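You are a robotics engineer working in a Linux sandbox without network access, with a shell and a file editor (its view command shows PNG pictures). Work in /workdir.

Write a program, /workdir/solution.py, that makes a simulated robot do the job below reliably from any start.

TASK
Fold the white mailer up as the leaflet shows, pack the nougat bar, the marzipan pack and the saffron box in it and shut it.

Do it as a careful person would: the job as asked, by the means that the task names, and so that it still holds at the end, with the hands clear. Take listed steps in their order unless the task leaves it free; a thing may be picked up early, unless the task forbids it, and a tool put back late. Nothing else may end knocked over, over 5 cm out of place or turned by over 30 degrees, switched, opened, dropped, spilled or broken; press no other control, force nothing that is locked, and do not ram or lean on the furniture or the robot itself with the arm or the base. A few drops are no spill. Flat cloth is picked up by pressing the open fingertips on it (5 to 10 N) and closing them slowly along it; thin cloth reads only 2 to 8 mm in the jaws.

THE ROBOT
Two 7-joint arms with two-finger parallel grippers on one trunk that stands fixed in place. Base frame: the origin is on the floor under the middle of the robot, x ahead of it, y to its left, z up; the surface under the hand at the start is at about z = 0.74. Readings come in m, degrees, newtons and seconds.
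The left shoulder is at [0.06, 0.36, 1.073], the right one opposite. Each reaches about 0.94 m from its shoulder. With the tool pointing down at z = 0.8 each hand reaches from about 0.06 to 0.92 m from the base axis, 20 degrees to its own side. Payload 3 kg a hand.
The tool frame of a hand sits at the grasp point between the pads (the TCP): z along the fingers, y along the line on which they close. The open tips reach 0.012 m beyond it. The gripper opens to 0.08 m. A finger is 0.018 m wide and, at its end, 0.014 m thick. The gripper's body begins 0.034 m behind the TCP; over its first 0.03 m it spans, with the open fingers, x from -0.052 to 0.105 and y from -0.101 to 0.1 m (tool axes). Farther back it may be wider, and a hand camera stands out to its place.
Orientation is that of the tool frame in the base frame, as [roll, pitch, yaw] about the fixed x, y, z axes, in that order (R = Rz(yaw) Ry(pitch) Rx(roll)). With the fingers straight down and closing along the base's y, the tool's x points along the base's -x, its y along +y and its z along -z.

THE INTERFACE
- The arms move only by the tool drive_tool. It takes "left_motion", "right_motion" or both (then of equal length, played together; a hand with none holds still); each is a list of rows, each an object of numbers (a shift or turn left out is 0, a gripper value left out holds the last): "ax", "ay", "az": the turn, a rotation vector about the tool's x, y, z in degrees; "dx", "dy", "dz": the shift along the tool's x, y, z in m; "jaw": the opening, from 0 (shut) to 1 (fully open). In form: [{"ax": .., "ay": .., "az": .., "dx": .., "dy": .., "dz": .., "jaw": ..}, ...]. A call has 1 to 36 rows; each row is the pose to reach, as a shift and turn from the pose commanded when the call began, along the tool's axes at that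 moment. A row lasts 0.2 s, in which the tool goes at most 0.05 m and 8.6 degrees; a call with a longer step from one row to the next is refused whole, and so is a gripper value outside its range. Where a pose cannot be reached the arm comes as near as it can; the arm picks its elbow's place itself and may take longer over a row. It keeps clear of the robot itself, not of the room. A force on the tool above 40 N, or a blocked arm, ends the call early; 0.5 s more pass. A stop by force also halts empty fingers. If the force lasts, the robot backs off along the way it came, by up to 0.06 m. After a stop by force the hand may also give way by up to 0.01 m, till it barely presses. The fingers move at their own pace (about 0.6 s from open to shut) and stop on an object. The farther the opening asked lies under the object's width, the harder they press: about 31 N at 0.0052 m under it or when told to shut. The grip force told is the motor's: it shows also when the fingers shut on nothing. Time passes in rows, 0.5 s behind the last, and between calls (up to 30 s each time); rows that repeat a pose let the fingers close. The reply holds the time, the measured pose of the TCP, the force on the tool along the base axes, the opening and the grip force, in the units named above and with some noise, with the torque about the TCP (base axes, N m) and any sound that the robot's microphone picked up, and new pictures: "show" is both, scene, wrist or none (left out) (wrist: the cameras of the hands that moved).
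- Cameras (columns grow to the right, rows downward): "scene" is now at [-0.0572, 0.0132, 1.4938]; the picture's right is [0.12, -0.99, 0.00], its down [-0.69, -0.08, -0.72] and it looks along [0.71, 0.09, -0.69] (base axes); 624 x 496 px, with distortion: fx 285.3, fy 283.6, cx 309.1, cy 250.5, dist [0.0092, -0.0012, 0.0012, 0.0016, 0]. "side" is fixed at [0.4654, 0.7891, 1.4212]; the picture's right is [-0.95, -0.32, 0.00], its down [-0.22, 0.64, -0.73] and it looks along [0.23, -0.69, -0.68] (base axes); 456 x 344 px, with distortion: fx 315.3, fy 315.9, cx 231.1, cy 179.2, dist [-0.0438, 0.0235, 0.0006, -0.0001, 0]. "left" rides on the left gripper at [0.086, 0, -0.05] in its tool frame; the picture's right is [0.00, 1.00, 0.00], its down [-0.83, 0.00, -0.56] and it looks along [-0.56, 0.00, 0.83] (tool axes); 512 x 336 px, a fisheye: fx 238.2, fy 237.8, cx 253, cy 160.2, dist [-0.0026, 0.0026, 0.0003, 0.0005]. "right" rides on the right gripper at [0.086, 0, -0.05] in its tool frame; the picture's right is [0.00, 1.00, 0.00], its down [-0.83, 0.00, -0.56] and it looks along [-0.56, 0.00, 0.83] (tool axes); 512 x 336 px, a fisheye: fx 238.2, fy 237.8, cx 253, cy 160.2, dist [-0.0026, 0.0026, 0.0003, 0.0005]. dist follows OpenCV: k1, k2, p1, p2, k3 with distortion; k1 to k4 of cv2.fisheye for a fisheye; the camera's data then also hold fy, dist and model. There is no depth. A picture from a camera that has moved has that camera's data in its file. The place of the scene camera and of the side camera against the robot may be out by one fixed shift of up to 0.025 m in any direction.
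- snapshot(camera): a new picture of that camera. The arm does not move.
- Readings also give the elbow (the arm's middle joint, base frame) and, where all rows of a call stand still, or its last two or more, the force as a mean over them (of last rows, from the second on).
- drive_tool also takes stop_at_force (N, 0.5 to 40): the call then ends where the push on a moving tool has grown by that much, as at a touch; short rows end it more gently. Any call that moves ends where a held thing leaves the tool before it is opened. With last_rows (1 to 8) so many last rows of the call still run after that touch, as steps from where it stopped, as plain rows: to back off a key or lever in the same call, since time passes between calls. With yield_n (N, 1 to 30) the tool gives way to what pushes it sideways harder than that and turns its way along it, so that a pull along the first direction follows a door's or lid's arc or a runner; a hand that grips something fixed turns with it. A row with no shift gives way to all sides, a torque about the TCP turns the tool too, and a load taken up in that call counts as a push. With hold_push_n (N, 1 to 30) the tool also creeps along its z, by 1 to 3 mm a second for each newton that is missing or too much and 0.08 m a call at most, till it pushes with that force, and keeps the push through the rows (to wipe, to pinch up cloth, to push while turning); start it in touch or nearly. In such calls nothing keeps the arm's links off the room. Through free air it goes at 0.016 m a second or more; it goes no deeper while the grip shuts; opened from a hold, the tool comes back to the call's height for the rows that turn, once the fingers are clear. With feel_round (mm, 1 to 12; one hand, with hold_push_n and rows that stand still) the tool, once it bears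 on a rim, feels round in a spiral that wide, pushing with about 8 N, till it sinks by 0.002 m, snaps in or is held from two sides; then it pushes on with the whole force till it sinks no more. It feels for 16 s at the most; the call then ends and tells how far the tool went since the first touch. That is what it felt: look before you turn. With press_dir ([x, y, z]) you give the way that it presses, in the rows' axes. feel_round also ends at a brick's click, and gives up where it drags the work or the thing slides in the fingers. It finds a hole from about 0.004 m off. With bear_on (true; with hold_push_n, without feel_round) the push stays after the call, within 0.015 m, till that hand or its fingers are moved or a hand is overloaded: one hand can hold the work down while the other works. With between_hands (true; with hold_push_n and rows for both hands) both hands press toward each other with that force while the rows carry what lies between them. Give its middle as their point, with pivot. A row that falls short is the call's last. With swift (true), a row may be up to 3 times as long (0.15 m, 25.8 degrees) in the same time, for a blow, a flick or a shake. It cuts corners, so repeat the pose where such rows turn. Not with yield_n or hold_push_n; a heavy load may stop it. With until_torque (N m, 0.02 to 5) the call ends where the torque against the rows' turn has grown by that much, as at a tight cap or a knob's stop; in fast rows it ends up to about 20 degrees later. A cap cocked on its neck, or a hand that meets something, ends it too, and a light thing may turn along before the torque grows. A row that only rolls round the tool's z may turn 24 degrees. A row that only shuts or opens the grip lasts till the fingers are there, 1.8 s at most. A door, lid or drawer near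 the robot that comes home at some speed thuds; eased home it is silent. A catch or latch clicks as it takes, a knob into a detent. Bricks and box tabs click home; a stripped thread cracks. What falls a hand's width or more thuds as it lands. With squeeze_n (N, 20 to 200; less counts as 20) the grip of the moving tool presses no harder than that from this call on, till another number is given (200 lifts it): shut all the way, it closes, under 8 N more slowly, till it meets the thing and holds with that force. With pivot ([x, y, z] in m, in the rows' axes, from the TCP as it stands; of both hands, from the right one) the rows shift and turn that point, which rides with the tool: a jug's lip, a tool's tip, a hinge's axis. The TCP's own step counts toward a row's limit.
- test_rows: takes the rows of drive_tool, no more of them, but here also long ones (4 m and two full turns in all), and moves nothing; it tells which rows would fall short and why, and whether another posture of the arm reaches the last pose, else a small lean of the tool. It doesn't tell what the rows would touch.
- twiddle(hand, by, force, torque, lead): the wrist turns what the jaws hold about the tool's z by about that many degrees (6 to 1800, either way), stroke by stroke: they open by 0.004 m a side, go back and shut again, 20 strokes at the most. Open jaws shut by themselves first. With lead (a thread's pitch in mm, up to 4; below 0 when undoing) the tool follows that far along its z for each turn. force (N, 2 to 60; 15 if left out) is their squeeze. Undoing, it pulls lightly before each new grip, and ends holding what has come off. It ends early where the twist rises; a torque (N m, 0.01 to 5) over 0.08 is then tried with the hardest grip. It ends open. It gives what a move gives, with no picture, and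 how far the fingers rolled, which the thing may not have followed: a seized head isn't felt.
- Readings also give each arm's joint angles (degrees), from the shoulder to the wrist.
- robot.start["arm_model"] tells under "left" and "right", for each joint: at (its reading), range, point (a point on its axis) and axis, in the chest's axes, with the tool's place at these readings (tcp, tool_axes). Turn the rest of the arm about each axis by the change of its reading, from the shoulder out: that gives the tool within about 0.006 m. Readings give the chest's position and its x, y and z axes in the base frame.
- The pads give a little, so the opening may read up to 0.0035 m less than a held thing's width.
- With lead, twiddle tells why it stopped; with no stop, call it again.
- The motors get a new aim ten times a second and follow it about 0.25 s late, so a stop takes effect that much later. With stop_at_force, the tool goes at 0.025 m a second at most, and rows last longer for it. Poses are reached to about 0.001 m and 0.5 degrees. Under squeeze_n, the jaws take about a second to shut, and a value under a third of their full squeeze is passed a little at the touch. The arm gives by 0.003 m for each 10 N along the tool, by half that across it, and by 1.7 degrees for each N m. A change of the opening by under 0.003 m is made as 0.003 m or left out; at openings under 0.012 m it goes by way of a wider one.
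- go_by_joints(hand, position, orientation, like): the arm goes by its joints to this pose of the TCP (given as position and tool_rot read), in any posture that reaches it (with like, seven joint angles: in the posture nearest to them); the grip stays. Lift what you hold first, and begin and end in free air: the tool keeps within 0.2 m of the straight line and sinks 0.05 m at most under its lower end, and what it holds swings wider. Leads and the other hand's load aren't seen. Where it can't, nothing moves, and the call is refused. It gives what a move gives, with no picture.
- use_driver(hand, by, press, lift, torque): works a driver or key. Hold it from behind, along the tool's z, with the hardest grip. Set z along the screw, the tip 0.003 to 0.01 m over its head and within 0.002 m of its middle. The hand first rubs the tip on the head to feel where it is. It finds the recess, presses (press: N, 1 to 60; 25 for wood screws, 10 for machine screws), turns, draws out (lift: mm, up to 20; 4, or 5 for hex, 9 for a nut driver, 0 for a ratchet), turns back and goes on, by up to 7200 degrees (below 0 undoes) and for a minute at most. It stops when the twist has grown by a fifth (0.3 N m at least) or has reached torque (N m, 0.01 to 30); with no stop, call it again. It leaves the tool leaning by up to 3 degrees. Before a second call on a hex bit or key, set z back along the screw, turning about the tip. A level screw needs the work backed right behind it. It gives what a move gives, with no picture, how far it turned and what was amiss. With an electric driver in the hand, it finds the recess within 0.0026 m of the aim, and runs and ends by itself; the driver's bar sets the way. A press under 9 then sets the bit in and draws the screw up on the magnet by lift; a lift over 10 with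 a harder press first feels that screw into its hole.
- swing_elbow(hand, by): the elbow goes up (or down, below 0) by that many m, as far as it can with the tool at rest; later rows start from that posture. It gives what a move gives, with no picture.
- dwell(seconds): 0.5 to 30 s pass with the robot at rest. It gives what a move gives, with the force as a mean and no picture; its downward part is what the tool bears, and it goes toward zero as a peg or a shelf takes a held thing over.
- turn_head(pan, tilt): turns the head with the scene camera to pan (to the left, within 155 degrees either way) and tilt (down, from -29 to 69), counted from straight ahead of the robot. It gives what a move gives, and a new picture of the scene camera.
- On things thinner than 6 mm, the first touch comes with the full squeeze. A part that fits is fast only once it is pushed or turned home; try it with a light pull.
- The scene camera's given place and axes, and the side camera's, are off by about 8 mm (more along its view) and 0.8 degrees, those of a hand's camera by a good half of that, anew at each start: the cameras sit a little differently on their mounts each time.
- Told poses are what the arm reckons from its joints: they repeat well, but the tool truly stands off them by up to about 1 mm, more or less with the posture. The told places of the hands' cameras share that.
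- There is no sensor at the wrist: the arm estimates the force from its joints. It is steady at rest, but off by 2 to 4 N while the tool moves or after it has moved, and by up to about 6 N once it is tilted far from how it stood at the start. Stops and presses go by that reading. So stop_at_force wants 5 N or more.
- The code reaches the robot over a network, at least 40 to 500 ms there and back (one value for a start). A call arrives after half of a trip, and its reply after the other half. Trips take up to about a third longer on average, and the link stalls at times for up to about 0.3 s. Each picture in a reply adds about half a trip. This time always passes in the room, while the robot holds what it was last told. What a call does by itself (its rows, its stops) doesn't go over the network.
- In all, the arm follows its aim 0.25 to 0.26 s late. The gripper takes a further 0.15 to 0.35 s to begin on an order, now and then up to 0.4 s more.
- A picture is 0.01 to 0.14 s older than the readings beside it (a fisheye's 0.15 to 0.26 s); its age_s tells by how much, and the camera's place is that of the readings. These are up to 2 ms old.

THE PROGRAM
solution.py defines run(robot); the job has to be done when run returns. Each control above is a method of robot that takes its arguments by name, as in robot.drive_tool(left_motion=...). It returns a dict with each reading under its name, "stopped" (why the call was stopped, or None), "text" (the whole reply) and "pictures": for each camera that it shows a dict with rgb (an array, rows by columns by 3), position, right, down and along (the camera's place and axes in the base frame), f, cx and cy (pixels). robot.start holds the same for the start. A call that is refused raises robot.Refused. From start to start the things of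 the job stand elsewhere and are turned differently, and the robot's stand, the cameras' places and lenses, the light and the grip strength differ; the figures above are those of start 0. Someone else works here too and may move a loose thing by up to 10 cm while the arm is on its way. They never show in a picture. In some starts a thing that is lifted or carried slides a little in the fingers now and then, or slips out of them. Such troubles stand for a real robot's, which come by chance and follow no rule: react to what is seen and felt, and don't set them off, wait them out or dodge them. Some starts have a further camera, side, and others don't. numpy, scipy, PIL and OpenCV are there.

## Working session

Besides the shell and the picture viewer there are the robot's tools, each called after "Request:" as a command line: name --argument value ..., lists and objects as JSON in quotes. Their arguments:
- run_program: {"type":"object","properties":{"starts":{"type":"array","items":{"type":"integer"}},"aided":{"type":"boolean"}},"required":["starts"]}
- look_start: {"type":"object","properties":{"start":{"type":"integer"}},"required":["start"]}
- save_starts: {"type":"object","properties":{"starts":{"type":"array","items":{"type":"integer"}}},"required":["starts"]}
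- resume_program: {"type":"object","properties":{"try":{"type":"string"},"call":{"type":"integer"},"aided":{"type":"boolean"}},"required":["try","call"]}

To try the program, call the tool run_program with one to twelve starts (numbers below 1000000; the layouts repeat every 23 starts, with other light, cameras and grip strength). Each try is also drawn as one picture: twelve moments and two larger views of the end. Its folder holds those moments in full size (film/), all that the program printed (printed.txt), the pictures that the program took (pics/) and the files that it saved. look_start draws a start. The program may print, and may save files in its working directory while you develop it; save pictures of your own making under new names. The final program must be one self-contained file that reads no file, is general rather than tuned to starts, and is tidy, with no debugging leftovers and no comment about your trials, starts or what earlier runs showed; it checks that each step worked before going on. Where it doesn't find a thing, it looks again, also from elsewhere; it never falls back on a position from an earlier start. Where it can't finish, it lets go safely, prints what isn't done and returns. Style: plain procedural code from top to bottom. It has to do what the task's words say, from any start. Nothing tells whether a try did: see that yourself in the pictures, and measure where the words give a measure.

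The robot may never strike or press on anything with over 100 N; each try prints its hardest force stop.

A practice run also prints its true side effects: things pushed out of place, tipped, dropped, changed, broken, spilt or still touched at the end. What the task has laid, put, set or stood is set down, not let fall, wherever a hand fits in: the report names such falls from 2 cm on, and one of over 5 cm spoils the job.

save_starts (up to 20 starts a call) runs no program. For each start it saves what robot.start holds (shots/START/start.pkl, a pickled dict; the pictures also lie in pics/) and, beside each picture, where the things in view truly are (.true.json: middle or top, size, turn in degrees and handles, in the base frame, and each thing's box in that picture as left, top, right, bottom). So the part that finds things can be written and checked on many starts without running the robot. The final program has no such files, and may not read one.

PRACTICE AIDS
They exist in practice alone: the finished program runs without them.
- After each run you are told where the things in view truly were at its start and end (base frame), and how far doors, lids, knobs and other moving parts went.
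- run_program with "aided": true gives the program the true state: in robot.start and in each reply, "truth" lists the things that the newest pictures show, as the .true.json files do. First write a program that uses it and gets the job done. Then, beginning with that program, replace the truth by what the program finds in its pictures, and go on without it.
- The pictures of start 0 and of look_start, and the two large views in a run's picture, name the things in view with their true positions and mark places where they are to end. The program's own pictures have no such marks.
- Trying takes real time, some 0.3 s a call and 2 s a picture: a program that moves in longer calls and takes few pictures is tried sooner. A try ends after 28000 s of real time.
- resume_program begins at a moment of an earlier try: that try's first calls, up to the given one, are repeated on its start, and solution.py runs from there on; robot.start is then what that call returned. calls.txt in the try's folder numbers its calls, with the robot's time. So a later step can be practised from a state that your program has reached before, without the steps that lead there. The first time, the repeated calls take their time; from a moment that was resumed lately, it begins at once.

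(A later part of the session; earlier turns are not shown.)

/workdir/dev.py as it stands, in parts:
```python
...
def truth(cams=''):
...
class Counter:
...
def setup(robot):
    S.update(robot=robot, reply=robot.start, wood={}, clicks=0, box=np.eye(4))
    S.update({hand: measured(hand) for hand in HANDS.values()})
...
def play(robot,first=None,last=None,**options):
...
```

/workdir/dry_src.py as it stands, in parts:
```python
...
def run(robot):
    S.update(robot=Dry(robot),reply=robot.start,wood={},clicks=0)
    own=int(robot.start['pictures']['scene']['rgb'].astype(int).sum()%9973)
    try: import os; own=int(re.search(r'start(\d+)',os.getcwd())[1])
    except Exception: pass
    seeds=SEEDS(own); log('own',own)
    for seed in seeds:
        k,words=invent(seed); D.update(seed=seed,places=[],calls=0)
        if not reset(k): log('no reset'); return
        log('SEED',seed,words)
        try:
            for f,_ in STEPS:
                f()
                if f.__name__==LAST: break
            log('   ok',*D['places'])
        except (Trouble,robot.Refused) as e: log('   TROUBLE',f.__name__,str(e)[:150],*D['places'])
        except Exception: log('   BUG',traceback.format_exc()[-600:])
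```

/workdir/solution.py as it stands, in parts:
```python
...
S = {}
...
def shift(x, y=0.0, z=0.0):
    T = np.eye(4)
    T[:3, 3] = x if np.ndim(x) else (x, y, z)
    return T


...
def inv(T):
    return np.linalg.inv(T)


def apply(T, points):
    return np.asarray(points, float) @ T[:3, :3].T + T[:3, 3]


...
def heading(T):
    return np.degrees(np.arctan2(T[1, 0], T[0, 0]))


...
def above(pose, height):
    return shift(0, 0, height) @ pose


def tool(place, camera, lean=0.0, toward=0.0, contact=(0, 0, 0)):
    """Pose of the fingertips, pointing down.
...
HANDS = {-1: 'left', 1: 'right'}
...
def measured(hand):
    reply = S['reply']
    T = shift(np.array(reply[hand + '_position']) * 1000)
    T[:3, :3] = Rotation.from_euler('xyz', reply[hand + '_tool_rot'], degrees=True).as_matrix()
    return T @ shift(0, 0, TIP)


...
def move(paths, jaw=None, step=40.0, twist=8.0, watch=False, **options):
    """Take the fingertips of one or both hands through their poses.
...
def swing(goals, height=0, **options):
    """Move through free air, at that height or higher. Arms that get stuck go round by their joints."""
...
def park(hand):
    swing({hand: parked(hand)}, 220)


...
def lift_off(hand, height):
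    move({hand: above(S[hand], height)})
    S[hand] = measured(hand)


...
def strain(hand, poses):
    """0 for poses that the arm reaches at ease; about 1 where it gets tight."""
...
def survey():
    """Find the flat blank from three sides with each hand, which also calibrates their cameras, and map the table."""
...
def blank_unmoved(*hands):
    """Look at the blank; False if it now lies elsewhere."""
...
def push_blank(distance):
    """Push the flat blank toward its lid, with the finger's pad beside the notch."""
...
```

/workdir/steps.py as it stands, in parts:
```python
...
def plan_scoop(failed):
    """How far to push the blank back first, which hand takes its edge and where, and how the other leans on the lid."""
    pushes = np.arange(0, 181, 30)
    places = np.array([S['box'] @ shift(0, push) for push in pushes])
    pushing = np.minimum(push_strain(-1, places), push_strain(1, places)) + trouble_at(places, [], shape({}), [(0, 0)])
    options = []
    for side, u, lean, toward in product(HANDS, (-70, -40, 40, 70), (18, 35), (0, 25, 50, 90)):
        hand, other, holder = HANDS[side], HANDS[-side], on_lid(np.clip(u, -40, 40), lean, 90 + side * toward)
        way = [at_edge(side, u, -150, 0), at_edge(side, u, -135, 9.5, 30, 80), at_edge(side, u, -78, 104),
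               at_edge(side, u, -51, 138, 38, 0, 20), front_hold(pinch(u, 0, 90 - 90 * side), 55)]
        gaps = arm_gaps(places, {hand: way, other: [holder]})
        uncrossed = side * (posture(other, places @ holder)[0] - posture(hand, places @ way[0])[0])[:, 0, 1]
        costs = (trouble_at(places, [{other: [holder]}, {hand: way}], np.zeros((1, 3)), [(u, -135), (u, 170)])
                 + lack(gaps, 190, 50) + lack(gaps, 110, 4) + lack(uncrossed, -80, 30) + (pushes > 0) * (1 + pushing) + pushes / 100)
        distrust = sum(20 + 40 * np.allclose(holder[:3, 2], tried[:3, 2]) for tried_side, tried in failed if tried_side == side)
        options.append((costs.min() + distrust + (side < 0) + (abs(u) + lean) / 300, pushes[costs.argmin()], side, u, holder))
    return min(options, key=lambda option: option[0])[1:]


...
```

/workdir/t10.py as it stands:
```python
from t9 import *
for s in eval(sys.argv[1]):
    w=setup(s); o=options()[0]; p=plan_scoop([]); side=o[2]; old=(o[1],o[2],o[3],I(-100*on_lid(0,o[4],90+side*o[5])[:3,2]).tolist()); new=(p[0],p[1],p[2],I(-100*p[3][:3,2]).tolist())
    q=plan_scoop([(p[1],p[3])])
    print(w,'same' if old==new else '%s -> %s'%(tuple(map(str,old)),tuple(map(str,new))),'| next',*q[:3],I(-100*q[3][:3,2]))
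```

```bash
cd /workdir && sed -i 's/places @ way\[0\])\[0\])\[:, 0, 1\]/places @ way[0])[0])[:, 1, 1]/' steps.py && python3 t10.py "list(range(23))+[5606,5607,5610,7906,7909,1014,3314,7910,5611,7901,7904,7903,1011,5609,3301,5600,3302]" | grep -v "real.*same"
```

```text
seed 5606 [532 297] -118 ('0', '1', '40', '[0, 57, 82]') -> ('0', '1', '70', '[-44, 37, 82]') | next 30 -1 40 [31  0 95]
seed 5607 [475 298] -117 ('0', '1', '40', '[0, 57, 82]') -> ('0', '1', '40', '[-44, 37, 82]') | next 0 -1 40 [31  0 95]
seed 5610 [565 252] -110 same | next 0 -1 40 [57  0 82]
seed 7906 [491 281] -116 ('0', '1', '70', '[0, 57, 82]') -> ('0', '1', '70', '[-44, 37, 82]') | next 30 -1 -70 [57  0 82]
seed 7909 [527 262] -118 ('0', '1', '40', '[0, 57, 82]') -> ('0', '1', '70', '[-44, 37, 82]') | next 0 -1 -70 [57  0 82]
seed 1014 [728 244]   44 ('120', '1', '-70', '[0, 57, 82]') -> ('180', '1', '-70', '[0, 57, 82]') | next 180 1 -70 [ 0 31 95]
seed 3314 [701 187]   41 ('120', '1', '-70', '[0, 57, 82]') -> ('150', '1', '-70', '[0, 57, 82]') | next 150 1 -70 [ 0 31 95]
seed 7910 [733 176]   42 ('120', '1', '-70', '[0, 57, 82]') -> ('180', '1', '-70', '[0, 57, 82]') | next 180 1 -70 [ 0 31 95]
seed 5611 [592  66] -110 same | next 0 -1 70 [24 20 95]
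seed 7901 [623 136]  -47 same | next 90 1 70 [-57   0  82]
seed 7904 [566 304] -118 same | next 0 1 70 [-44  37  82]
seed 7903 [625 165]  -96 same | next 0 1 70 [-31   0  95]
seed 1011 [539 213] -116 same | next 0 -1 -70 [57  0 82]
seed 5609 [529 252] -113 same | next 0 -1 -70 [57  0 82]
seed 3301 [528 291] -106 same | next 0 1 40 [-24  52  82]
seed 5600 [475 217] -105 same | next 0 1 70 [-24  20  95]
seed 3302 [729 248]    7 same | next 0 1 -70 [-13  28  95]
```

```bash
cd /workdir && sed -i 's/if f.__name__==LAST: break/if f.__name__==LAST and seed not in(5600,5612): break/' dry_src.py && ./mkdry "{10:[5606,5607,5610,5600],33:[7906,7909,1014,5612],56:[3314,7910,5611],79:[7901,7904]}[own]+list(range(own*100+20,own*100+20+(14 if own<40 else 24)))" take_blank
```

```text
137400
```

Request:
run_program --starts '[10,33,56,79]' --aided true

```text
start 10: the program ran to its end; ended at 2140 s after 799 calls; force stops 0; side effects: none; picture: runs/120_start10/film.png
truly, at the start (base frame, m): white mailer middle [0.677, 0.221, 0.741], turned -47.0 degrees; nougat bar middle [0.84, -0.095, 0.754], turned -40.0 degrees; white mailer inside top [0.68, 0.224, 0.743], turned -47.0 degrees; marzipan pack middle [0.785, -0.16, 0.755], turned -40.0 degrees; saffron box middle [0.73, -0.224, 0.754], turned -40.0 degrees; white mailer left outer wall middle [0.587, 0.318, 0.741], turned to -0.0 degrees (shut 90.0, open 0.0); white mailer left wall top middle [0.562, 0.345, 0.741], turned to -0.0 degrees (shut 90.0, open 0.0); white mailer left inner wall middle [0.538, 0.371, 0.741], turned to 0.0 degrees (shut 90.0, open 0.0); white mailer left back ear middle [0.661, 0.369, 0.741], turned to 0.0 degrees (shut 90.0, open 0.0); white mailer left front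 ear middle [0.531, 0.249, 0.741], turned to -0.0 degrees (shut 90.0, open 0.0); white mailer back wall middle [0.743, 0.282, 0.741], turned to -0.0 degrees (shut 90.0, open 0.0); white mailer left lid wing middle [0.732, 0.424, 0.741], turned to 0.0 degrees (shut 90.0, open 0.0); white mailer front wall middle [0.611, 0.16, 0.741], turned to 0.0 degrees (shut 90.0, open 0.0); white mailer lid middle [0.808, 0.342, 0.741], turned to -0.0 degrees (shut 90.0, open 0.0); goods tray middle [0.785, -0.16, 0.746], turned -40.0 degrees; white mailer right back ear middle [0.824, 0.193, 0.741], turned to 0.0 degrees (shut 90.0, open 0.0)
truly, at the end (base frame, m): white mailer middle [0.677, 0.221, 0.741], turned -47.0 degrees; nougat bar middle [0.84, -0.095, 0.754], turned -40.0 degrees; white mailer inside top [0.68, 0.224, 0.743], turned -47.0 degrees; marzipan pack middle [0.785, -0.16, 0.755], turned -40.0 degrees; saffron box middle [0.73, -0.224, 0.754], turned -40.0 degrees; white mailer front wall middle [0.611, 0.16, 0.741], turned to 0.0 degrees (shut 90.0, open 0.0); white mailer left front ear middle [0.531, 0.249, 0.741], turned to -0.0 degrees (shut 90.0, open 0.0); white mailer right front ear middle [0.694, 0.073, 0.741], turned to -0.0 degrees (shut 90.0, open 0.0); white mailer left outer wall middle [0.587, 0.318, 0.741], turned to -0.0 degrees (shut 90.0, open 0.0); white mailer right outer wall middle [0.767, 0.124, 0.741], turned to -0.0 degrees (shut 90.0, open 0.0); white mailer left wall top middle [0.562, 0.345, 0.741], turned to -0.0 degrees (shut 90.0, open 0.0); white mailer right wall top middle [0.792, 0.097, 0.741], turned to 0.0 degrees (shut 90.0, open 0.0); white mailer left inner wall middle [0.538, 0.371, 0.741], turned to 0.0 degrees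 (shut 90.0, open 0.0); white mailer back wall middle [0.743, 0.282, 0.741], turned to -0.0 degrees (shut 90.0, open 0.0); white mailer right inner wall middle [0.817, 0.071, 0.741], turned to 0.0 degrees (shut 90.0, open 0.0); white mailer left back ear middle [0.661, 0.369, 0.741], turned to 0.0 degrees (shut 90.0, open 0.0)
truly, parts that move: white mailer left outer wall turns from 90 (shut) to 0 (open) degrees: -0 at the start, -0 to -0 on the way, -0 at the end; white mailer left wall top turns from 90 (shut) to 0 (open) degrees: -0 at the start, -0 to -0 on the way, -0 at the end; white mailer left inner wall turns from 90 (shut) to 0 (open) degrees: 0 at the start, 0 to 0 on the way, 0 at the end; white mailer left back ear turns from 90 (shut) to 0 (open) degrees: 0 at the start, 0 to 0 on the way, 0 at the end; white mailer left front ear turns from 90 (shut) to 0 (open) degrees: -0 at the start, -0 to -0 on the way, -0 at the end; white mailer back wall turns from 90 (shut) to 0 (open) degrees: -0 at the start, -0 to -0 on the way, -0 at the end; white mailer left lid wing turns from 90 (shut) to 0 (open) degrees: 0 at the start, 0 to 0 on the way, 0 at the end; white mailer front wall turns from 90 (shut) to 0 (open) degrees: 0 at the start, 0 to 0 on the way, 0 at the end

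start 33: the program ran to its end; ended at 2227 s after 842 calls; force stops 0; side effects: none; picture: runs/120_start33/film.png
truly, at the start (base frame, m): white mailer middle [0.677, 0.221, 0.741], turned -47.0 degrees; nougat bar middle [0.84, -0.095, 0.754], turned -40.0 degrees; white mailer inside top [0.68, 0.224, 0.743], turned -47.0 degrees; marzipan pack middle [0.785, -0.16, 0.755], turned -40.0 degrees; saffron box middle [0.73, -0.224, 0.754], turned -40.0 degrees; white mailer left front ear middle [0.531, 0.249, 0.741], turned to -0.0 degrees (shut 90.0, open 0.0); white mailer left wall top middle [0.562, 0.345, 0.741], turned to -0.0 degrees (shut 90.0, open 0.0); white mailer left inner wall middle [0.538, 0.371, 0.741], turned to 0.0 degrees (shut 90.0, open 0.0); white mailer left outer wall middle [0.587, 0.318, 0.741], turned to -0.0 degrees (shut 90.0, open 0.0); white mailer left back ear middle [0.661, 0.369, 0.741], turned to 0.0 degrees (shut 90.0, open 0.0); white mailer front wall middle [0.611, 0.16, 0.741], turned to 0.0 degrees (shut 90.0, open 0.0); goods tray middle [0.785, -0.16, 0.746], turned -40.0 degrees; white mailer back wall middle [0.743, 0.282, 0.741], turned to -0.0 degrees (shut 90.0, open 0.0); white mailer left lid wing middle [0.732, 0.424, 0.741], turned to 0.0 degrees (shut 90.0, open 0.0); white mailer right front ear middle [0.694, 0.073, 0.741], turned to -0.0 degrees (shut 90.0, open 0.0); white mailer lid middle [0.808, 0.342, 0.741], turned to -0.0 degrees (shut 90.0, open 0.0)
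truly, at the end (base frame, m): white mailer middle [0.677, 0.221, 0.741], turned -47.0 degrees; nougat bar middle [0.84, -0.095, 0.754], turned -40.0 degrees; white mailer inside top [0.68, 0.224, 0.743], turned -47.0 degrees; marzipan pack middle [0.785, -0.16, 0.755], turned -40.0 degrees; saffron box middle [0.73, -0.224, 0.754], turned -40.0 degrees; white mailer front wall middle [0.611, 0.16, 0.741], turned to 0.0 degrees (shut 90.0, open 0.0); white mailer right front ear middle [0.694, 0.073, 0.741], turned to -0.0 degrees (shut 90.0, open 0.0); white mailer left front ear middle [0.531, 0.249, 0.741], turned to -0.0 degrees (shut 90.0, open 0.0); white mailer right outer wall middle [0.767, 0.124, 0.741], turned to -0.0 degrees (shut 90.0, open 0.0); white mailer left outer wall middle [0.587, 0.318, 0.741], turned to -0.0 degrees (shut 90.0, open 0.0); white mailer right wall top middle [0.792, 0.097, 0.741], turned to 0.0 degrees (shut 90.0, open 0.0); white mailer left wall top middle [0.562, 0.345, 0.741], turned to -0.0 degrees (shut 90.0, open 0.0); white mailer right inner wall middle [0.817, 0.071, 0.741], turned to 0.0 degrees (shut 90.0, open 0.0); white mailer left inner wall middle [0.538, 0.371, 0.741], turned to 0.0 degrees (shut 90.0, open 0.0); white mailer back wall middle [0.743, 0.282, 0.741], turned to -0.0 degrees (shut 90.0, open 0.0); goods tray middle [0.785, -0.16, 0.746], turned -40.0 degrees
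truly, parts that move: white mailer left front ear turns from 90 (shut) to 0 (open) degrees: -0 at the start, -0 to -0 on the way, -0 at the end; white mailer left wall top turns from 90 (shut) to 0 (open) degrees: -0 at the start, -0 to -0 on the way, -0 at the end; white mailer left inner wall turns from 90 (shut) to 0 (open) degrees: 0 at the start, 0 to 0 on the way, 0 at the end; white mailer left outer wall turns from 90 (shut) to 0 (open) degrees: -0 at the start, -0 to -0 on the way, -0 at the end; white mailer left back ear turns from 90 (shut) to 0 (open) degrees: 0 at the start, 0 to 0 on the way, 0 at the end; white mailer front wall turns from 90 (shut) to 0 (open) degrees: 0 at the start, 0 to 0 on the way, 0 at the end; white mailer back wall turns from 90 (shut) to 0 (open) degrees: -0 at the start, -0 to -0 on the way, -0 at the end; white mailer left lid wing turns from 90 (shut) to 0 (open) degrees: 0 at the start, 0 to 0 on the way, 0 at the end

start 56: the program ran to its end; ended at 2782 s after 1014 calls; force stops 0; side effects: none; picture: runs/120_start56/film.png
truly, at the start (base frame, m): white mailer middle [0.677, 0.221, 0.741], turned -47.0 degrees; nougat bar middle [0.84, -0.095, 0.754], turned -40.0 degrees; white mailer inside top [0.68, 0.224, 0.743], turned -47.0 degrees; marzipan pack middle [0.785, -0.16, 0.755], turned -40.0 degrees; saffron box middle [0.73, -0.224, 0.754], turned -40.0 degrees; white mailer left front ear middle [0.53, 0.249, 0.741], turned to -0.0 degrees (shut 90.0, open 0.0); white mailer front wall middle [0.611, 0.16, 0.741], turned to 0.0 degrees (shut 90.0, open 0.0); white mailer left outer wall middle [0.587, 0.318, 0.741], turned to -0.0 degrees (shut 90.0, open 0.0); white mailer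 left wall top middle [0.562, 0.345, 0.741], turned to -0.0 degrees (shut 90.0, open 0.0); white mailer left inner wall middle [0.538, 0.371, 0.741], turned to 0.0 degrees (shut 90.0, open 0.0); white mailer left back ear middle [0.66, 0.369, 0.741], turned to 0.0 degrees (shut 90.0, open 0.0); white mailer right front ear middle [0.694, 0.073, 0.741], turned to -0.0 degrees (shut 90.0, open 0.0); white mailer back wall middle [0.743, 0.282, 0.741], turned to -0.0 degrees (shut 90.0, open 0.0); white mailer right outer wall middle [0.767, 0.124, 0.741], turned to -0.0 degrees (shut 90.0, open 0.0); white mailer right wall top middle [0.792, 0.097, 0.741], turned to 0.0 degrees (shut 90.0, open 0.0); white mailer left lid wing middle [0.732, 0.424, 0.741], turned to 0.0 degrees (shut 90.0, open 0.0)
truly, at the end (base frame, m): white mailer middle [0.677, 0.221, 0.741], turned -47.0 degrees; nougat bar middle [0.84, -0.095, 0.754], turned -40.0 degrees; white mailer inside top [0.68, 0.224, 0.743], turned -47.0 degrees; marzipan pack middle [0.785, -0.16, 0.755], turned -40.0 degrees; saffron box middle [0.73, -0.224, 0.754], turned -40.0 degrees; white mailer front wall middle [0.611, 0.16, 0.741], turned to 0.0 degrees (shut 90.0, open 0.0); white mailer left front ear middle [0.53, 0.249, 0.741], turned to -0.0 degrees (shut 90.0, open 0.0); white mailer right front ear middle [0.694, 0.073, 0.741], turned to -0.0 degrees (shut 90.0, open 0.0); white mailer left outer wall middle [0.587, 0.318, 0.741], turned to -0.0 degrees (shut 90.0, open 0.0); white mailer left wall top middle [0.562, 0.345, 0.741], turned to -0.0 degrees (shut 90.0, open 0.0); white mailer right outer wall middle [0.767, 0.124, 0.741], turned to -0.0 degrees (shut 90.0, open 0.0); white mailer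 left inner wall middle [0.538, 0.371, 0.741], turned to 0.0 degrees (shut 90.0, open 0.0); white mailer right wall top middle [0.792, 0.097, 0.741], turned to 0.0 degrees (shut 90.0, open 0.0); white mailer back wall middle [0.743, 0.282, 0.741], turned to -0.0 degrees (shut 90.0, open 0.0); white mailer right inner wall middle [0.817, 0.071, 0.741], turned to 0.0 degrees (shut 90.0, open 0.0); white mailer left back ear middle [0.66, 0.369, 0.741], turned to 0.0 degrees (shut 90.0, open 0.0)
truly, parts that move: white mailer left front ear turns from 90 (shut) to 0 (open) degrees: -0 at the start, -0 to -0 on the way, -0 at the end; white mailer front wall turns from 90 (shut) to 0 (open) degrees: 0 at the start, 0 to 0 on the way, 0 at the end; white mailer left outer wall turns from 90 (shut) to 0 (open) degrees: -0 at the start, -0 to -0 on the way, -0 at the end; white mailer left wall top turns from 90 (shut) to 0 (open) degrees: -0 at the start, -0 to -0 on the way, -0 at the end; white mailer left inner wall turns from 90 (shut) to 0 (open) degrees: 0 at the start, 0 to 0 on the way, 0 at the end; white mailer left back ear turns from 90 (shut) to 0 (open) degrees: 0 at the start, 0 to 0 on the way, 0 at the end; white mailer right front ear turns from 90 (shut) to 0 (open) degrees: -0 at the start, -0 to -0 on the way, -0 at the end; white mailer back wall turns from 90 (shut) to 0 (open) degrees: -0 at the start, -0 to -0 on the way, -0 at the end

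start 79: the program ran to its end; ended at 2094 s after 791 calls; force stops 0; side effects: none; picture: runs/120_start79/film.png
truly, at the start (base frame, m): white mailer middle [0.677, 0.221, 0.741], turned -47.0 degrees; nougat bar middle [0.84, -0.095, 0.754], turned -40.0 degrees; white mailer inside top [0.68, 0.224, 0.743], turned -47.0 degrees; marzipan pack middle [0.785, -0.16, 0.755], turned -40.0 degrees; saffron box middle [0.73, -0.224, 0.754], turned -40.0 degrees; white mailer left front ear middle [0.531, 0.249, 0.741], turned to -0.0 degrees (shut 90.0, open 0.0); white mailer left wall top middle [0.562, 0.345, 0.741], turned to -0.0 degrees (shut 90.0, open 0.0); white mailer left inner wall middle [0.538, 0.371, 0.741], turned to 0.0 degrees (shut 90.0, open 0.0); white mailer left outer wall middle [0.587, 0.318, 0.741], turned to -0.0 degrees (shut 90.0, open 0.0); white mailer front wall middle [0.611, 0.16, 0.741], turned to 0.0 degrees (shut 90.0, open 0.0); white mailer left back ear middle [0.661, 0.369, 0.741], turned to 0.0 degrees (shut 90.0, open 0.0); goods tray middle [0.785, -0.16, 0.746], turned -40.0 degrees; white mailer back wall middle [0.743, 0.282, 0.741], turned to -0.0 degrees (shut 90.0, open 0.0); white mailer right front ear middle [0.694, 0.073, 0.741], turned to -0.0 degrees (shut 90.0, open 0.0); white mailer left lid wing middle [0.732, 0.424, 0.741], turned to 0.0 degrees (shut 90.0, open 0.0)
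truly, at the end (base frame, m): white mailer middle [0.677, 0.221, 0.741], turned -47.0 degrees; nougat bar middle [0.84, -0.095, 0.754], turned -40.0 degrees; white mailer inside top [0.68, 0.224, 0.743], turned -47.0 degrees; marzipan pack middle [0.785, -0.16, 0.755], turned -40.0 degrees; saffron box middle [0.73, -0.224, 0.754], turned -40.0 degrees; white mailer front wall middle [0.611, 0.16, 0.741], turned to 0.0 degrees (shut 90.0, open 0.0); white mailer right front ear middle [0.694, 0.073, 0.741], turned to -0.0 degrees (shut 90.0, open 0.0); white mailer left front ear middle [0.531, 0.249, 0.741], turned to -0.0 degrees (shut 90.0, open 0.0); white mailer right outer wall middle [0.767, 0.124, 0.741], turned to -0.0 degrees (shut 90.0, open 0.0); white mailer left outer wall middle [0.587, 0.318, 0.741], turned to -0.0 degrees (shut 90.0, open 0.0); white mailer right wall top middle [0.792, 0.097, 0.741], turned to 0.0 degrees (shut 90.0, open 0.0); white mailer left wall top middle [0.562, 0.345, 0.741], turned to -0.0 degrees (shut 90.0, open 0.0); white mailer right inner wall middle [0.817, 0.071, 0.741], turned to 0.0 degrees (shut 90.0, open 0.0); white mailer back wall middle [0.743, 0.282, 0.741], turned to -0.0 degrees (shut 90.0, open 0.0); white mailer left inner wall middle [0.538, 0.371, 0.741], turned to 0.0 degrees (shut 90.0, open 0.0); white mailer right back ear middle [0.824, 0.193, 0.741], turned to 0.0 degrees (shut 90.0, open 0.0)
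truly, parts that move: white mailer left front ear turns from 90 (shut) to 0 (open) degrees: -0 at the start, -0 to -0 on the way, -0 at the end; white mailer left wall top turns from 90 (shut) to 0 (open) degrees: -0 at the start, -0 to -0 on the way, -0 at the end; white mailer left inner wall turns from 90 (shut) to 0 (open) degrees: 0 at the start, 0 to 0 on the way, 0 at the end; white mailer left outer wall turns from 90 (shut) to 0 (open) degrees: -0 at the start, -0 to -0 on the way, -0 at the end; white mailer front wall turns from 90 (shut) to 0 (open) degrees: 0 at the start, 0 to 0 on the way, 0 at the end; white mailer left back ear turns from 90 (shut) to 0 (open) degrees: 0 at the start, 0 to 0 on the way, 0 at the end; white mailer back wall turns from 90 (shut) to 0 (open) degrees: -0 at the start, -0 to -0 on the way, -0 at the end; white mailer right front ear turns from 90 (shut) to 0 (open) degrees: -0 at the start, -0 to -0 on the way, -0 at the end
```

```bash
cd /workdir && ./fin && ./dq 120 | grep -v "elbows_up" | grep -v "reset:" | cut -c1-170
```

```text
unused top []
1697 lines, longest 139
5606 base 6 blank [532 297] -118 tray [696 -110] 128 | plan 0 -1 40 [31 0 95]
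    5 swing:295/scoop:900 left row 14: meet the other arm; 0.005 m and 4.0 of 26
    refused by_joints:275/<genexpr>:302 it found no way there; nothing moved
    ok [558 188]-20
5607 base 17 blank [475 298] -117 tray [573 -83] -54 | plan 0 -1 -70 [57 0 82]
    5 swing:295/scoop:900 left row 13: meet the other arm; 0.005 m and 4.0 of 26
    refused by_joints:275/<genexpr>:302 it found no way there; nothing moved
    ok [558 176]-20
5610 base 15 blank [565 252] -110 tray [509 -99] -89 | plan 0 -1 40 [57 0 82]
    14 scoop:911/take_blank:941 right row 2: meet the other arm; 0.01 m and 7.0 of 4
    40 scoop:912/take_blank:941 left row 2: joint 6; 0.005 m and 0.0 of 4
    ok [570 104]-20
5600 base 14 blank [475 217] -105 tray [464 -192] -28 | plan 0 1 70 [-57 0 82]
    182 swing:295/tuck_wings:1585 left row 5: joint 5, 6; 0.004 m and 3.0 of 12
    ok [486 104]-40 [524 234]-95 [517 162]15 [544 150]100 [544 150]100 [474 124]-90
1026 base 14 blank [455 220] -124 tray [519 -171] 156 | plan 0 -1 -70 [24 20 95]
    refused by_joints:275/<genexpr>:302 it found no way there; nothing moved
    ok [498 152]-40
1014 base 13 blank [728 244] 44 tray [652 -207] -56 | plan 0 1 -70 [-57 0 82]
    13 swing:295/scoop:900 right row 30: stretched; 0.011 m and 4.0 of 32
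    refused by_joints:275/<genexpr>:302 it found no way there; nothing moved
    TROUBLE take_blank the front wall could not be picked up
5612 base 14 blank [508 236] -45 tray [490 -172] -8 | plan 0 1 -70 [0 31 95]
    182 swing:295/tuck_wings:1585 left row 5: joint 5, 6; 0.003 m and 2.0 of 12
    ok [498 152]-40 [524 234]-95 [517 162]15 [544 150]100 [544 150]100 [462 124]-90
5611 base 20 blank [592 66] -110 tray [727 -281] 78 | plan 0 1 70 [-57 0 82]
    6 swing:295/scoop:900 left row 22: stretched; 0.009 m and 5.0 of 32
    ok [570 80]-20
5630 base 10 blank [731 262] -3 tray [818 -108] 124 | plan 0 1 -70 [-57 0 82]
    10 scoop:909/take_blank:941 right row 28: stretched; 0.005 m and 0.0 of 36
    17 swing:295/park:329 right row 3: stretched; 0.035 m and 0.0 of 29
    TROUBLE take_blank the front wall could not be picked up
5634 base 3 blank [521 328] -114 tray [586 -145] 78 | plan 0 -1 40 [57 0 82]
    refused by_joints:275/<genexpr>:302 it found no way there; nothing moved
    44 swing:295/park:329 right row 3: joint 7; 0.022 m and 0.0 of 19
    ok [570 80]-20
5637 base 18 blank [616 162] -102 tray [741 -227] 177 | plan 0 1 70 [-57 0 82]
    5 swing:295/scoop:900 left row 25: stretched; 0.006 m and 4.0 of 35
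    ok [570 80]-20
2 of 89 failed
```

```bash
cd /workdir; grep -h -A40 "SEED 5630" runs/120*/dry.txt | sed 's/  */ /g' | cut -c1-150 | head -24
```

```text
SEED 5630 base 10 blank [731 262] -3 tray [ 818 -108] 124
 plan 0 1 -70 [ 0 31 95]
 10 scoop:909/take_blank:941 right hand : row 28 (row 28: the arm is stretched; short by 0.005 m and 0.0 degrees) of 36
 11 scoop:909/take_blank:941 right hand : row 1 (row 1: the arm is stretched; short by 0.019 m and 0.0 degrees) of 6
 12 scoop:909/take_blank:941 right hand : row 1 (row 1: the arm is stretched; short by 0.035 m and 0.0 degrees) of 1
 17 swing:295/park:329 right hand : row 3 (row 3: the arm is stretched; short by 0.035 m and 0.0 degrees) of 29
 plan 0 1 -70 [-13 28 95]
 31 scoop:909/take_blank:941 right hand : row 29 (row 29: the arm is stretched; short by 0.005 m and 0.0 degrees) of 36
 32 scoop:909/take_blank:941 right hand : row 1 (row 1: the arm is stretched; short by 0.018 m and 0.0 degrees) of 5
 33 scoop:909/take_blank:941 right hand : row 1 (row 1: the arm is stretched; short by 0.032 m and 0.0 degrees) of 1
 38 swing:295/park:329 right hand : row 3 (row 3: the arm is stretched; short by 0.035 m and 0.0 degrees) of 29
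 plan 0 1 -70 [-24 20 95]
 53 scoop:909/take_blank:941 right hand : row 28 (row 28: the arm is stretched; short by 0.005 m and 0.0 degrees) of 36
 54 scoop:909/take_blank:941 right hand : row 1 (row 1: the arm is stretched; short by 0.018 m and 0.0 degrees) of 6
 55 scoop:909/take_blank:941 right hand : row 1 (row 1: the arm is stretched; short by 0.034 m and 0.0 degrees) of 1
 60 swing:295/park:329 right hand : row 3 (row 3: the arm is stretched; short by 0.035 m and 0.0 degrees) of 29
 plan 0 1 -70 [ 0 57 82]
 74 scoop:909/take_blank:941 right hand : row 28 (row 28: the arm is stretched; short by 0.004 m and 0.0 degrees) of 36
 75 scoop:909/take_blank:941 right hand : row 1 (row 1: the arm is stretched; short by 0.018 m and 0.0 degrees) of 6
 76 scoop:909/take_blank:941 right hand : row 1 (row 1: the arm is stretched; short by 0.034 m and 0.0 degrees) of 1
 81 swing:295/park:329 right hand : row 3 (row 3: the arm is stretched; short by 0.035 m and 0.0 degrees) of 29
 plan 0 1 -70 [-24 52 82]
 95 scoop:909/take_blank:941 right hand : row 28 (row 28: the arm is stretched; short by 0.005 m and 0.0 degrees) of 36
 96 scoop:909/take_blank:941 right hand : row 1 (row 1: the arm is stretched; short by 0.017 m and 0.0 degrees) of 6
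```

```bash
cd /workdir && sed -n '/^def look/,$p' see.py && ./mk && python3 - <<'EOF'
s=open('/workdir/solution.py').read().replace('def run(robot): play(robot)\n','')
s+='''
def drag(way,force):
    start = tool(apply(S['box'], (0, 0, 3)) - 0.25 * way, 180)
    side = min(HANDS, key=lambda side: strain(HANDS[side], start) + strain(HANDS[side], shift(way) @ start))
    hand=HANDS[side]; park(HANDS[-side])
    swing({hand: above(start, 170)}, jaw={hand: 0})
    if blank_unmoved(hand):
        T0=truth('scene')[0].copy()
        move({hand: above(start, 37)})
        move({hand: above(start, 6)}, step=10)
        move({hand: [S[hand]] * 8 + [shift(way) @ S[hand]]}, step=6, hold_push_n=force)
        S[hand]=measured(hand); f=I(np.array(S['reply'][hand+'_ft_force']))
        lift_off(hand, 170)
        T1=truth('scene')[0]; log('DRAG',hand,force,I(way),'went',I((T1-T0)[:2,3]),'turn %.1f'%(heading(T1)-heading(T0)),f)
        S['box'] = shift(way / 2) @ S['box']
        blank_unmoved(hand)
def run(robot):
    setup(Counter(robot))
    try:
        survey()
        for way,force in (((-100,0,0),10),((0,-100,0),6),((70,70,0),16)): drag(np.array(way,float),force)
        T0=truth('scene')[0].copy(); push_blank(60); T1=truth('scene')[0]; log('PUSH',I((inv(T0)@T1)[:2,3]),'turn %.1f'%(heading(T1)-heading(T0)))
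    except Exception: log('BUG',traceback.format_exc()[-900:])
'''
open('/workdir/solution.py','w').write(s)
EOF
```

```text
def lookup(image, pixels):
    if image.ndim == 3:
        return np.stack([lookup(image[..., k], pixels) for k in range(image.shape[2])], -1)
    return ndimage.map_coordinates(image, [pixels[..., 1], pixels[..., 0]], order=1, cval=np.nan)


def sample(view, layer, points):
    return lookup(view[layer], project(view, points))


def colour_seen(views, points, tint, within):
    """In how many of the views the points have that colour."""
    return sum(np.linalg.norm(sample(view, 'tint', points) - tint, axis=-1) < within for view in views)


def best_match(evidence, outlines, yaws, cell, rim):
    """Score, cell and yaw at which the outlines best cover high evidence and are ringed by low."""
    half = int((np.linalg.norm(np.vstack(outlines), axis=1).max() + rim) / cell) + 2
    best = (-np.inf,)
    for yaw in yaws:
        inside = np.zeros((2 * half + 1,) * 2, np.uint8)
        for outline in outlines:
            corners = np.array(outline) @ turn(Z, yaw)[:2, :2].T / cell + half
            cv2.fillPoly(inside, [np.round(corners[:, ::-1] * 16).astype(np.int32)], 1, shift=4)
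        ring = (cv2.distanceTransform(1 - inside, cv2.DIST_L2, 3) * cell <= rim) & (inside == 0)
        scores = cv2.filter2D(evidence.astype(np.float32), -1, inside / inside.sum() - ring / ring.sum(),
                              borderType=cv2.BORDER_CONSTANT)
        index = np.unravel_index(scores.argmax(), scores.shape)
        best = max(best, (scores[index], index, yaw))
    return best


# ---------------------------------------------------------------- finding the mailer

def panel_map():
    """The number of the panel at each mm of the flat blank, from (-300, -300) on."""
    labels = np.full((600, 600), -1, np.int16)
    for k, panel in enumerate(PANELS.values()):
        cv2.fillPoly(labels, [np.round((np.array(panel[3])[:, ::-1] + 300) * 16).astype(np.int32)], k, shift=4)
    return labels


def edge_table():
    """Points along all outlines: panel number, place, outward direction, and whether the edge is a cut."""
    table = []
    for k, (name, (_, _, _, outline)) in enumerate(PANELS.items()):
        hinges = [PANELS[other] for other in PANELS if name in (other, PANELS[other][0])]
        corners = np.array(outline, float)
        for a, b in zip(corners, np.roll(corners, -1, 0)):
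            length = np.linalg.norm(b - a)
            out = np.array([b[1] - a[1], a[0] - b[0]]) / length
            cut = not any(abs(out @ axis[:2]) < 1e-6 and abs(out @ (a - hinge)) < 0.1 for _, hinge, axis, _ in hinges)
            table += [(k, *(a + (b - a) * t / length), *out, cut) for t in np.arange(4, length - 3, 6)]
    table = np.array(table)
    return table[:, 0].astype(int), table[:, 1:3], table[:, 3:5], table[:, 5] > 0


GLARE = 0.4  # pixels by which bright card spreads in a picture
FOLD_BULGE = 0.8
FIRM = (0, 90)  # a crease that is set to just one of these angles is taken as known
PANEL_MAP = panel_map()
EDGE_PANEL, EDGE_PLACE, EDGE_OUT, EDGE_CUT = edge_table()


def stacked_frames(box, angles):
    return np.array(list(panel_frames(box, angles).values()))


def on_edges(frames, chosen, face, out=0.0):
    """Where the chosen edge points are, on the given faces and so far outside their outlines."""
    flat = np.c_[EDGE_PLACE[chosen] + out * EDGE_OUT[chosen], face, np.ones(len(chosen))]
    return np.einsum('nij,nj->ni', frames[EDGE_PANEL[chosen], :3], flat)


def meets_card(frames, eye, points, reach):
    """Whether the rays from the eye through the points meet a panel, within reach times their length."""
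    met = np.zeros(len(points), bool)
    for k, back in enumerate(inv(frames)):
        start = apply(back, eye)
        rays = apply(back, points) - start
        t = (CARD / 2 - start[2]) / (rays[:, 2] + 1e-9)
        i, j = np.clip(start[:2] + t[:, None] * rays[:, :2] + 300.5, 0, 599).astype(int).T
        met |= (PANEL_MAP[i, j] == k) & (t > 0) & (t < reach)
    return met


HAND_BALLS = np.array([(0, -25, -25, 25), (0, 25, -25, 25), (0, -68, -75, 45), (0, 0, -75, 50), (0, 68, -75, 45),
                       (85, 0, -65, 35), (0, 0, -150, 60), (0, 0, -230, 65)])


def meets_hand(pose, eye, points):
    """Whether the rays from the eye through the points meet the hand that is at this pose."""
    balls = apply(pose, HAND_BALLS[:, :3]) - eye
    along = np.maximum(unit(points - eye) @ balls.T, 0)
    return ((balls ** 2).sum(1) - along ** 2 < HAND_BALLS[:, 3] ** 2).any(1)


def on_table(layer, eye, points):
    """A map's values where the rays from the eye through the points meet the table."""
    drop = np.maximum(eye[2] - points[..., 2:], 1)
    ground = eye + (points - eye) * (eye[2] - TABLE) / drop
    return lookup(S[layer], (ground - GRID[0, 0])[..., 1::-1] / CELL)


def visible_edges(view, frames):
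    """The edge points at which this view should show card against wood or against a brown cut face."""
    eye = lens_pose(view)[:3, 3]
    chosen = np.arange(len(EDGE_PANEL))
    sight = (inv(frames) @ np.r_[eye, 1])[EDGE_PANEL, :3] - np.c_[EDGE_PLACE, np.full(len(chosen), CARD / 2)]
    face = CARD * np.where(EDGE_CUT, sight[:, 2] > 0, 0.5)
    places = [on_edges(frames, chosen, face, out) for out in (-3, 0, 3)]
    pixels = [project(view, points) for points in places]
    cut_width = EDGE_CUT * (sight[:, :2] * EDGE_OUT).sum(1) / (sight ** 2).sum(1) * CARD * view['f']
    good = ((np.linalg.norm(pixels[1] - pixels[0], axis=1) > 0.6) & np.isfinite(lookup(view['card'], pixels[1]))
            & (np.abs(sight[:, 2]) > 0.15 * np.linalg.norm(sight, axis=1)) & ~meets_hand(view['other_hand'], eye, places[1])
            & ~meets_card(frames, eye, places[0], 0.995) & ~meets_card(frames, eye, places[2], 0.995)
            & ((cut_width > 2) | ~meets_card(frames, eye, places[2], np.inf) & (on_table('to_bare', eye, places[2]) > 0)))
    return chosen[good], face[good]


def edge_steps(view, frames, span):
    """Near each visible edge point, where the card ends in the picture and how clearly."""
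    chosen, face = visible_edges(view, frames)
    points = on_edges(frames, chosen, face)
    outward = on_edges(frames, chosen, face, 1) - points
    along = np.cross(outward, frames[EDGE_PANEL[chosen], :3, 2])
    pixels = project(view, points)
    normal = (project(view, points + along) - pixels)[:, ::-1] * (1, -1)
    normal *= (np.sign((normal * (project(view, points + outward) - pixels)).sum(1)) / np.linalg.norm(normal, axis=1))[:, None]
    offsets = np.arange(-span - 2, span + 2.1, 0.5)
    profile = lookup(view['card'], pixels[:, None] + offsets[:, None] * normal[:, None])
    drop = np.nan_to_num(sum(profile[:, k:k - 8] - profile[:, 8 - k:len(offsets) - k] for k in (0, 1, 2)) / 3)
    peak = (drop * (1 - 0.4 * (offsets[4:-4] / span) ** 2)).argmax(1)
    weights = np.maximum(drop - 0.6 * drop[np.arange(len(peak)), peak, None], 0)
    weights *= np.abs(np.arange(drop.shape[1]) - peak[:, None]) <= 4
    found = (weights @ offsets[4:-4]) / (weights.sum(1) + 1e-9)
    found -= GLARE + ~EDGE_CUT[chosen] * FOLD_BULGE * view['f'] / np.linalg.norm(points - lens_pose(view)[:3, 3], axis=1)
    return chosen, face, normal, pixels + found[:, None] * normal, drop[np.arange(len(peak)), peak] > 0.14


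def fit_mailer(views, calibrate=False):
    """Fit the box's pose and its creases (and the cameras' mounts) to the edges. Gives the share that fits."""
    box, angles = S['box'], dict(S['angles'])
    spread = [30, 30, 0.3, 0.3, 0.3, 15] + [0.01 if calibrate else 1.2 if angles[name] in FIRM else 6 for name in PANELS]
    spread = np.array(spread + [5, 5, 5, 0.6, 0.6, 0.6] * 2 * calibrate)

    def model(values):
        mounts = {hand: from_rotvec(v[3:], v[:3]) for hand, v in zip(HANDS.values(), values[6 + len(PANELS):].reshape(-1, 6))}
        return (box @ from_rotvec(values[3:6], values[:3]),
                {name: angles[name] + change for name, change in zip(PANELS, values[6:])}, mounts or S['mounts'])

    def misses(values):
        pose, folds, mounts = model(values)
        frames = stacked_frames(pose, folds)
        return np.concatenate([((project(view, on_edges(frames, chosen, face), mounts) - found) * normal).sum(1)
                               for view, (chosen, face, normal, found, _) in zip(views, steps)])

    values = np.zeros(len(spread))
    for span in (14, 10, 7, 5, 4, 3, 3):
        frames = stacked_frames(S['box'], S['angles'])
        steps = [edge_steps(view, frames, span) for view in views]
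        clear = np.concatenate([step[4] for step in steps])
        miss = misses(values)
        slopes = np.array([(misses(values + 0.01 * nudge) - miss) / 0.01 for nudge in np.eye(len(values))]).T
        change = np.zeros(len(values))
        for _ in range(6):
            weights = 0.2 * clear / (1 + ((miss + slopes @ change) / (span / 4)) ** 2) ** 2
            stiffness = slopes.T * weights @ slopes + np.diag(spread ** -2.0)
            change = -np.linalg.solve(stiffness, slopes.T @ (weights * miss) + values / spread ** 2)
        values += change
        S['box'], S['angles'], S['mounts'] = model(values)
    fits = clear & (np.abs(misses(values)) < 2)
    return fits.sum() / max(len(fits), 60)


def find_flat_blank(views):
    wood = colour_seen(views, GRID, (0, 0), 0.11) > 0
    evidence = np.where(wood, -1, colour_seen(views, GRID, (-0.2, -0.33), 0.13) > 0)
    score, index, yaw = best_match(evidence, [panel[3] for panel in PANELS.values()], range(-180, 180, 3), CELL, 25)
    S['box'] = level(GRID[index], yaw)
    return score


def contrast(view, frames, gap, changes=np.eye(4)[None]):
    """For each change of place, how much more like card it looks just inside the edges than just outside."""
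    chosen, face = visible_edges(view, frames)
    keep = slice(None, None, 1 + len(changes) * len(chosen) // 600000)
    inside, outside = [sample(view, 'card', (on_edges(frames, chosen[keep], face[keep], out) @ changes[:, :3, :3].swapaxes(1, 2)
                                             + changes[:, None, :3, 3])) for out in (-gap, gap)]
    return np.nan_to_num(np.minimum(inside - outside, 0.45) - 0.15 - 3 * np.maximum(0.25 - inside, 0)).sum(1) * keep.step


def search_place(views, reach, turns):
    """Move the model to the best place within reach."""
    steps = np.arange(-reach, reach + 1, 10 if reach > 50 else 4)
    changes = S['box'] @ np.array([shift(u, v) @ turn(Z, yaw) for u in steps for v in steps
                                   for yaw in range(-turns, turns + 1, 3)]) @ inv(S['box'])
    frames = stacked_frames(S['box'], S['angles'])
    scores = sum(contrast(view, frames, steps[1] - steps[0], changes) for view in views)
    offsets = np.linalg.norm(changes[:, :3] @ S['box'][:, 3] - S['box'][:3, 3], axis=1)
    S['box'] = changes[np.argmax(scores * (1 - 0.2 * offsets / reach))] @ S['box']


def search_crease(views, name, low, high):
    angles = np.arange(low + 0.5, high + 1, 3)
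    scores = [sum(contrast(view, stacked_frames(S['box'], S['angles'] | {name: angle}), 4)[0] for view in views)
              for angle in angles]
    S['angles'][name] = float(angles[np.argmax(scores - np.abs(angles - S['angles'][name]) / 30)])


def look(*hands, ranges=None):
    """Update the model from the hands' cameras; ranges gives the creases whose angles are in doubt."""
    views = [picture(hand) for hand in hands]
    box, angles, ranges = S['box'], S['angles'], ranges or {}
    held = any(1.2 < opening(hand) < 12 for hand in HANDS.values())
    best = (0.5, box, angles)
    for reach, turns, handicap in ((4, 0, 0), (24, 6, 0.05), (120, 30, 0.15))[:3 - held]:
        S['box'], S['angles'] = box, dict(angles)
        search_place(views, reach, turns)
        if ranges:
            fit_mailer(views)
            S['angles'] = angles | {name: S['angles'][name] for name in angles if name in ranges or name == 'floor'}
        for name, (low, high) in ranges.items():
            search_crease(views, name, low, high)
        share = fit_mailer(views) - handicap
        if share > best[0]:
            firm = {name: angle for name, angle in angles.items() if angle in FIRM and name not in ranges}
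            best = (share, level(S['box'][:2, 3], heading(S['box'])), S['angles'] | firm)
        if share > 0.78:
            break
    share, S['box'], S['angles'] = best
    return share > 0.5
```

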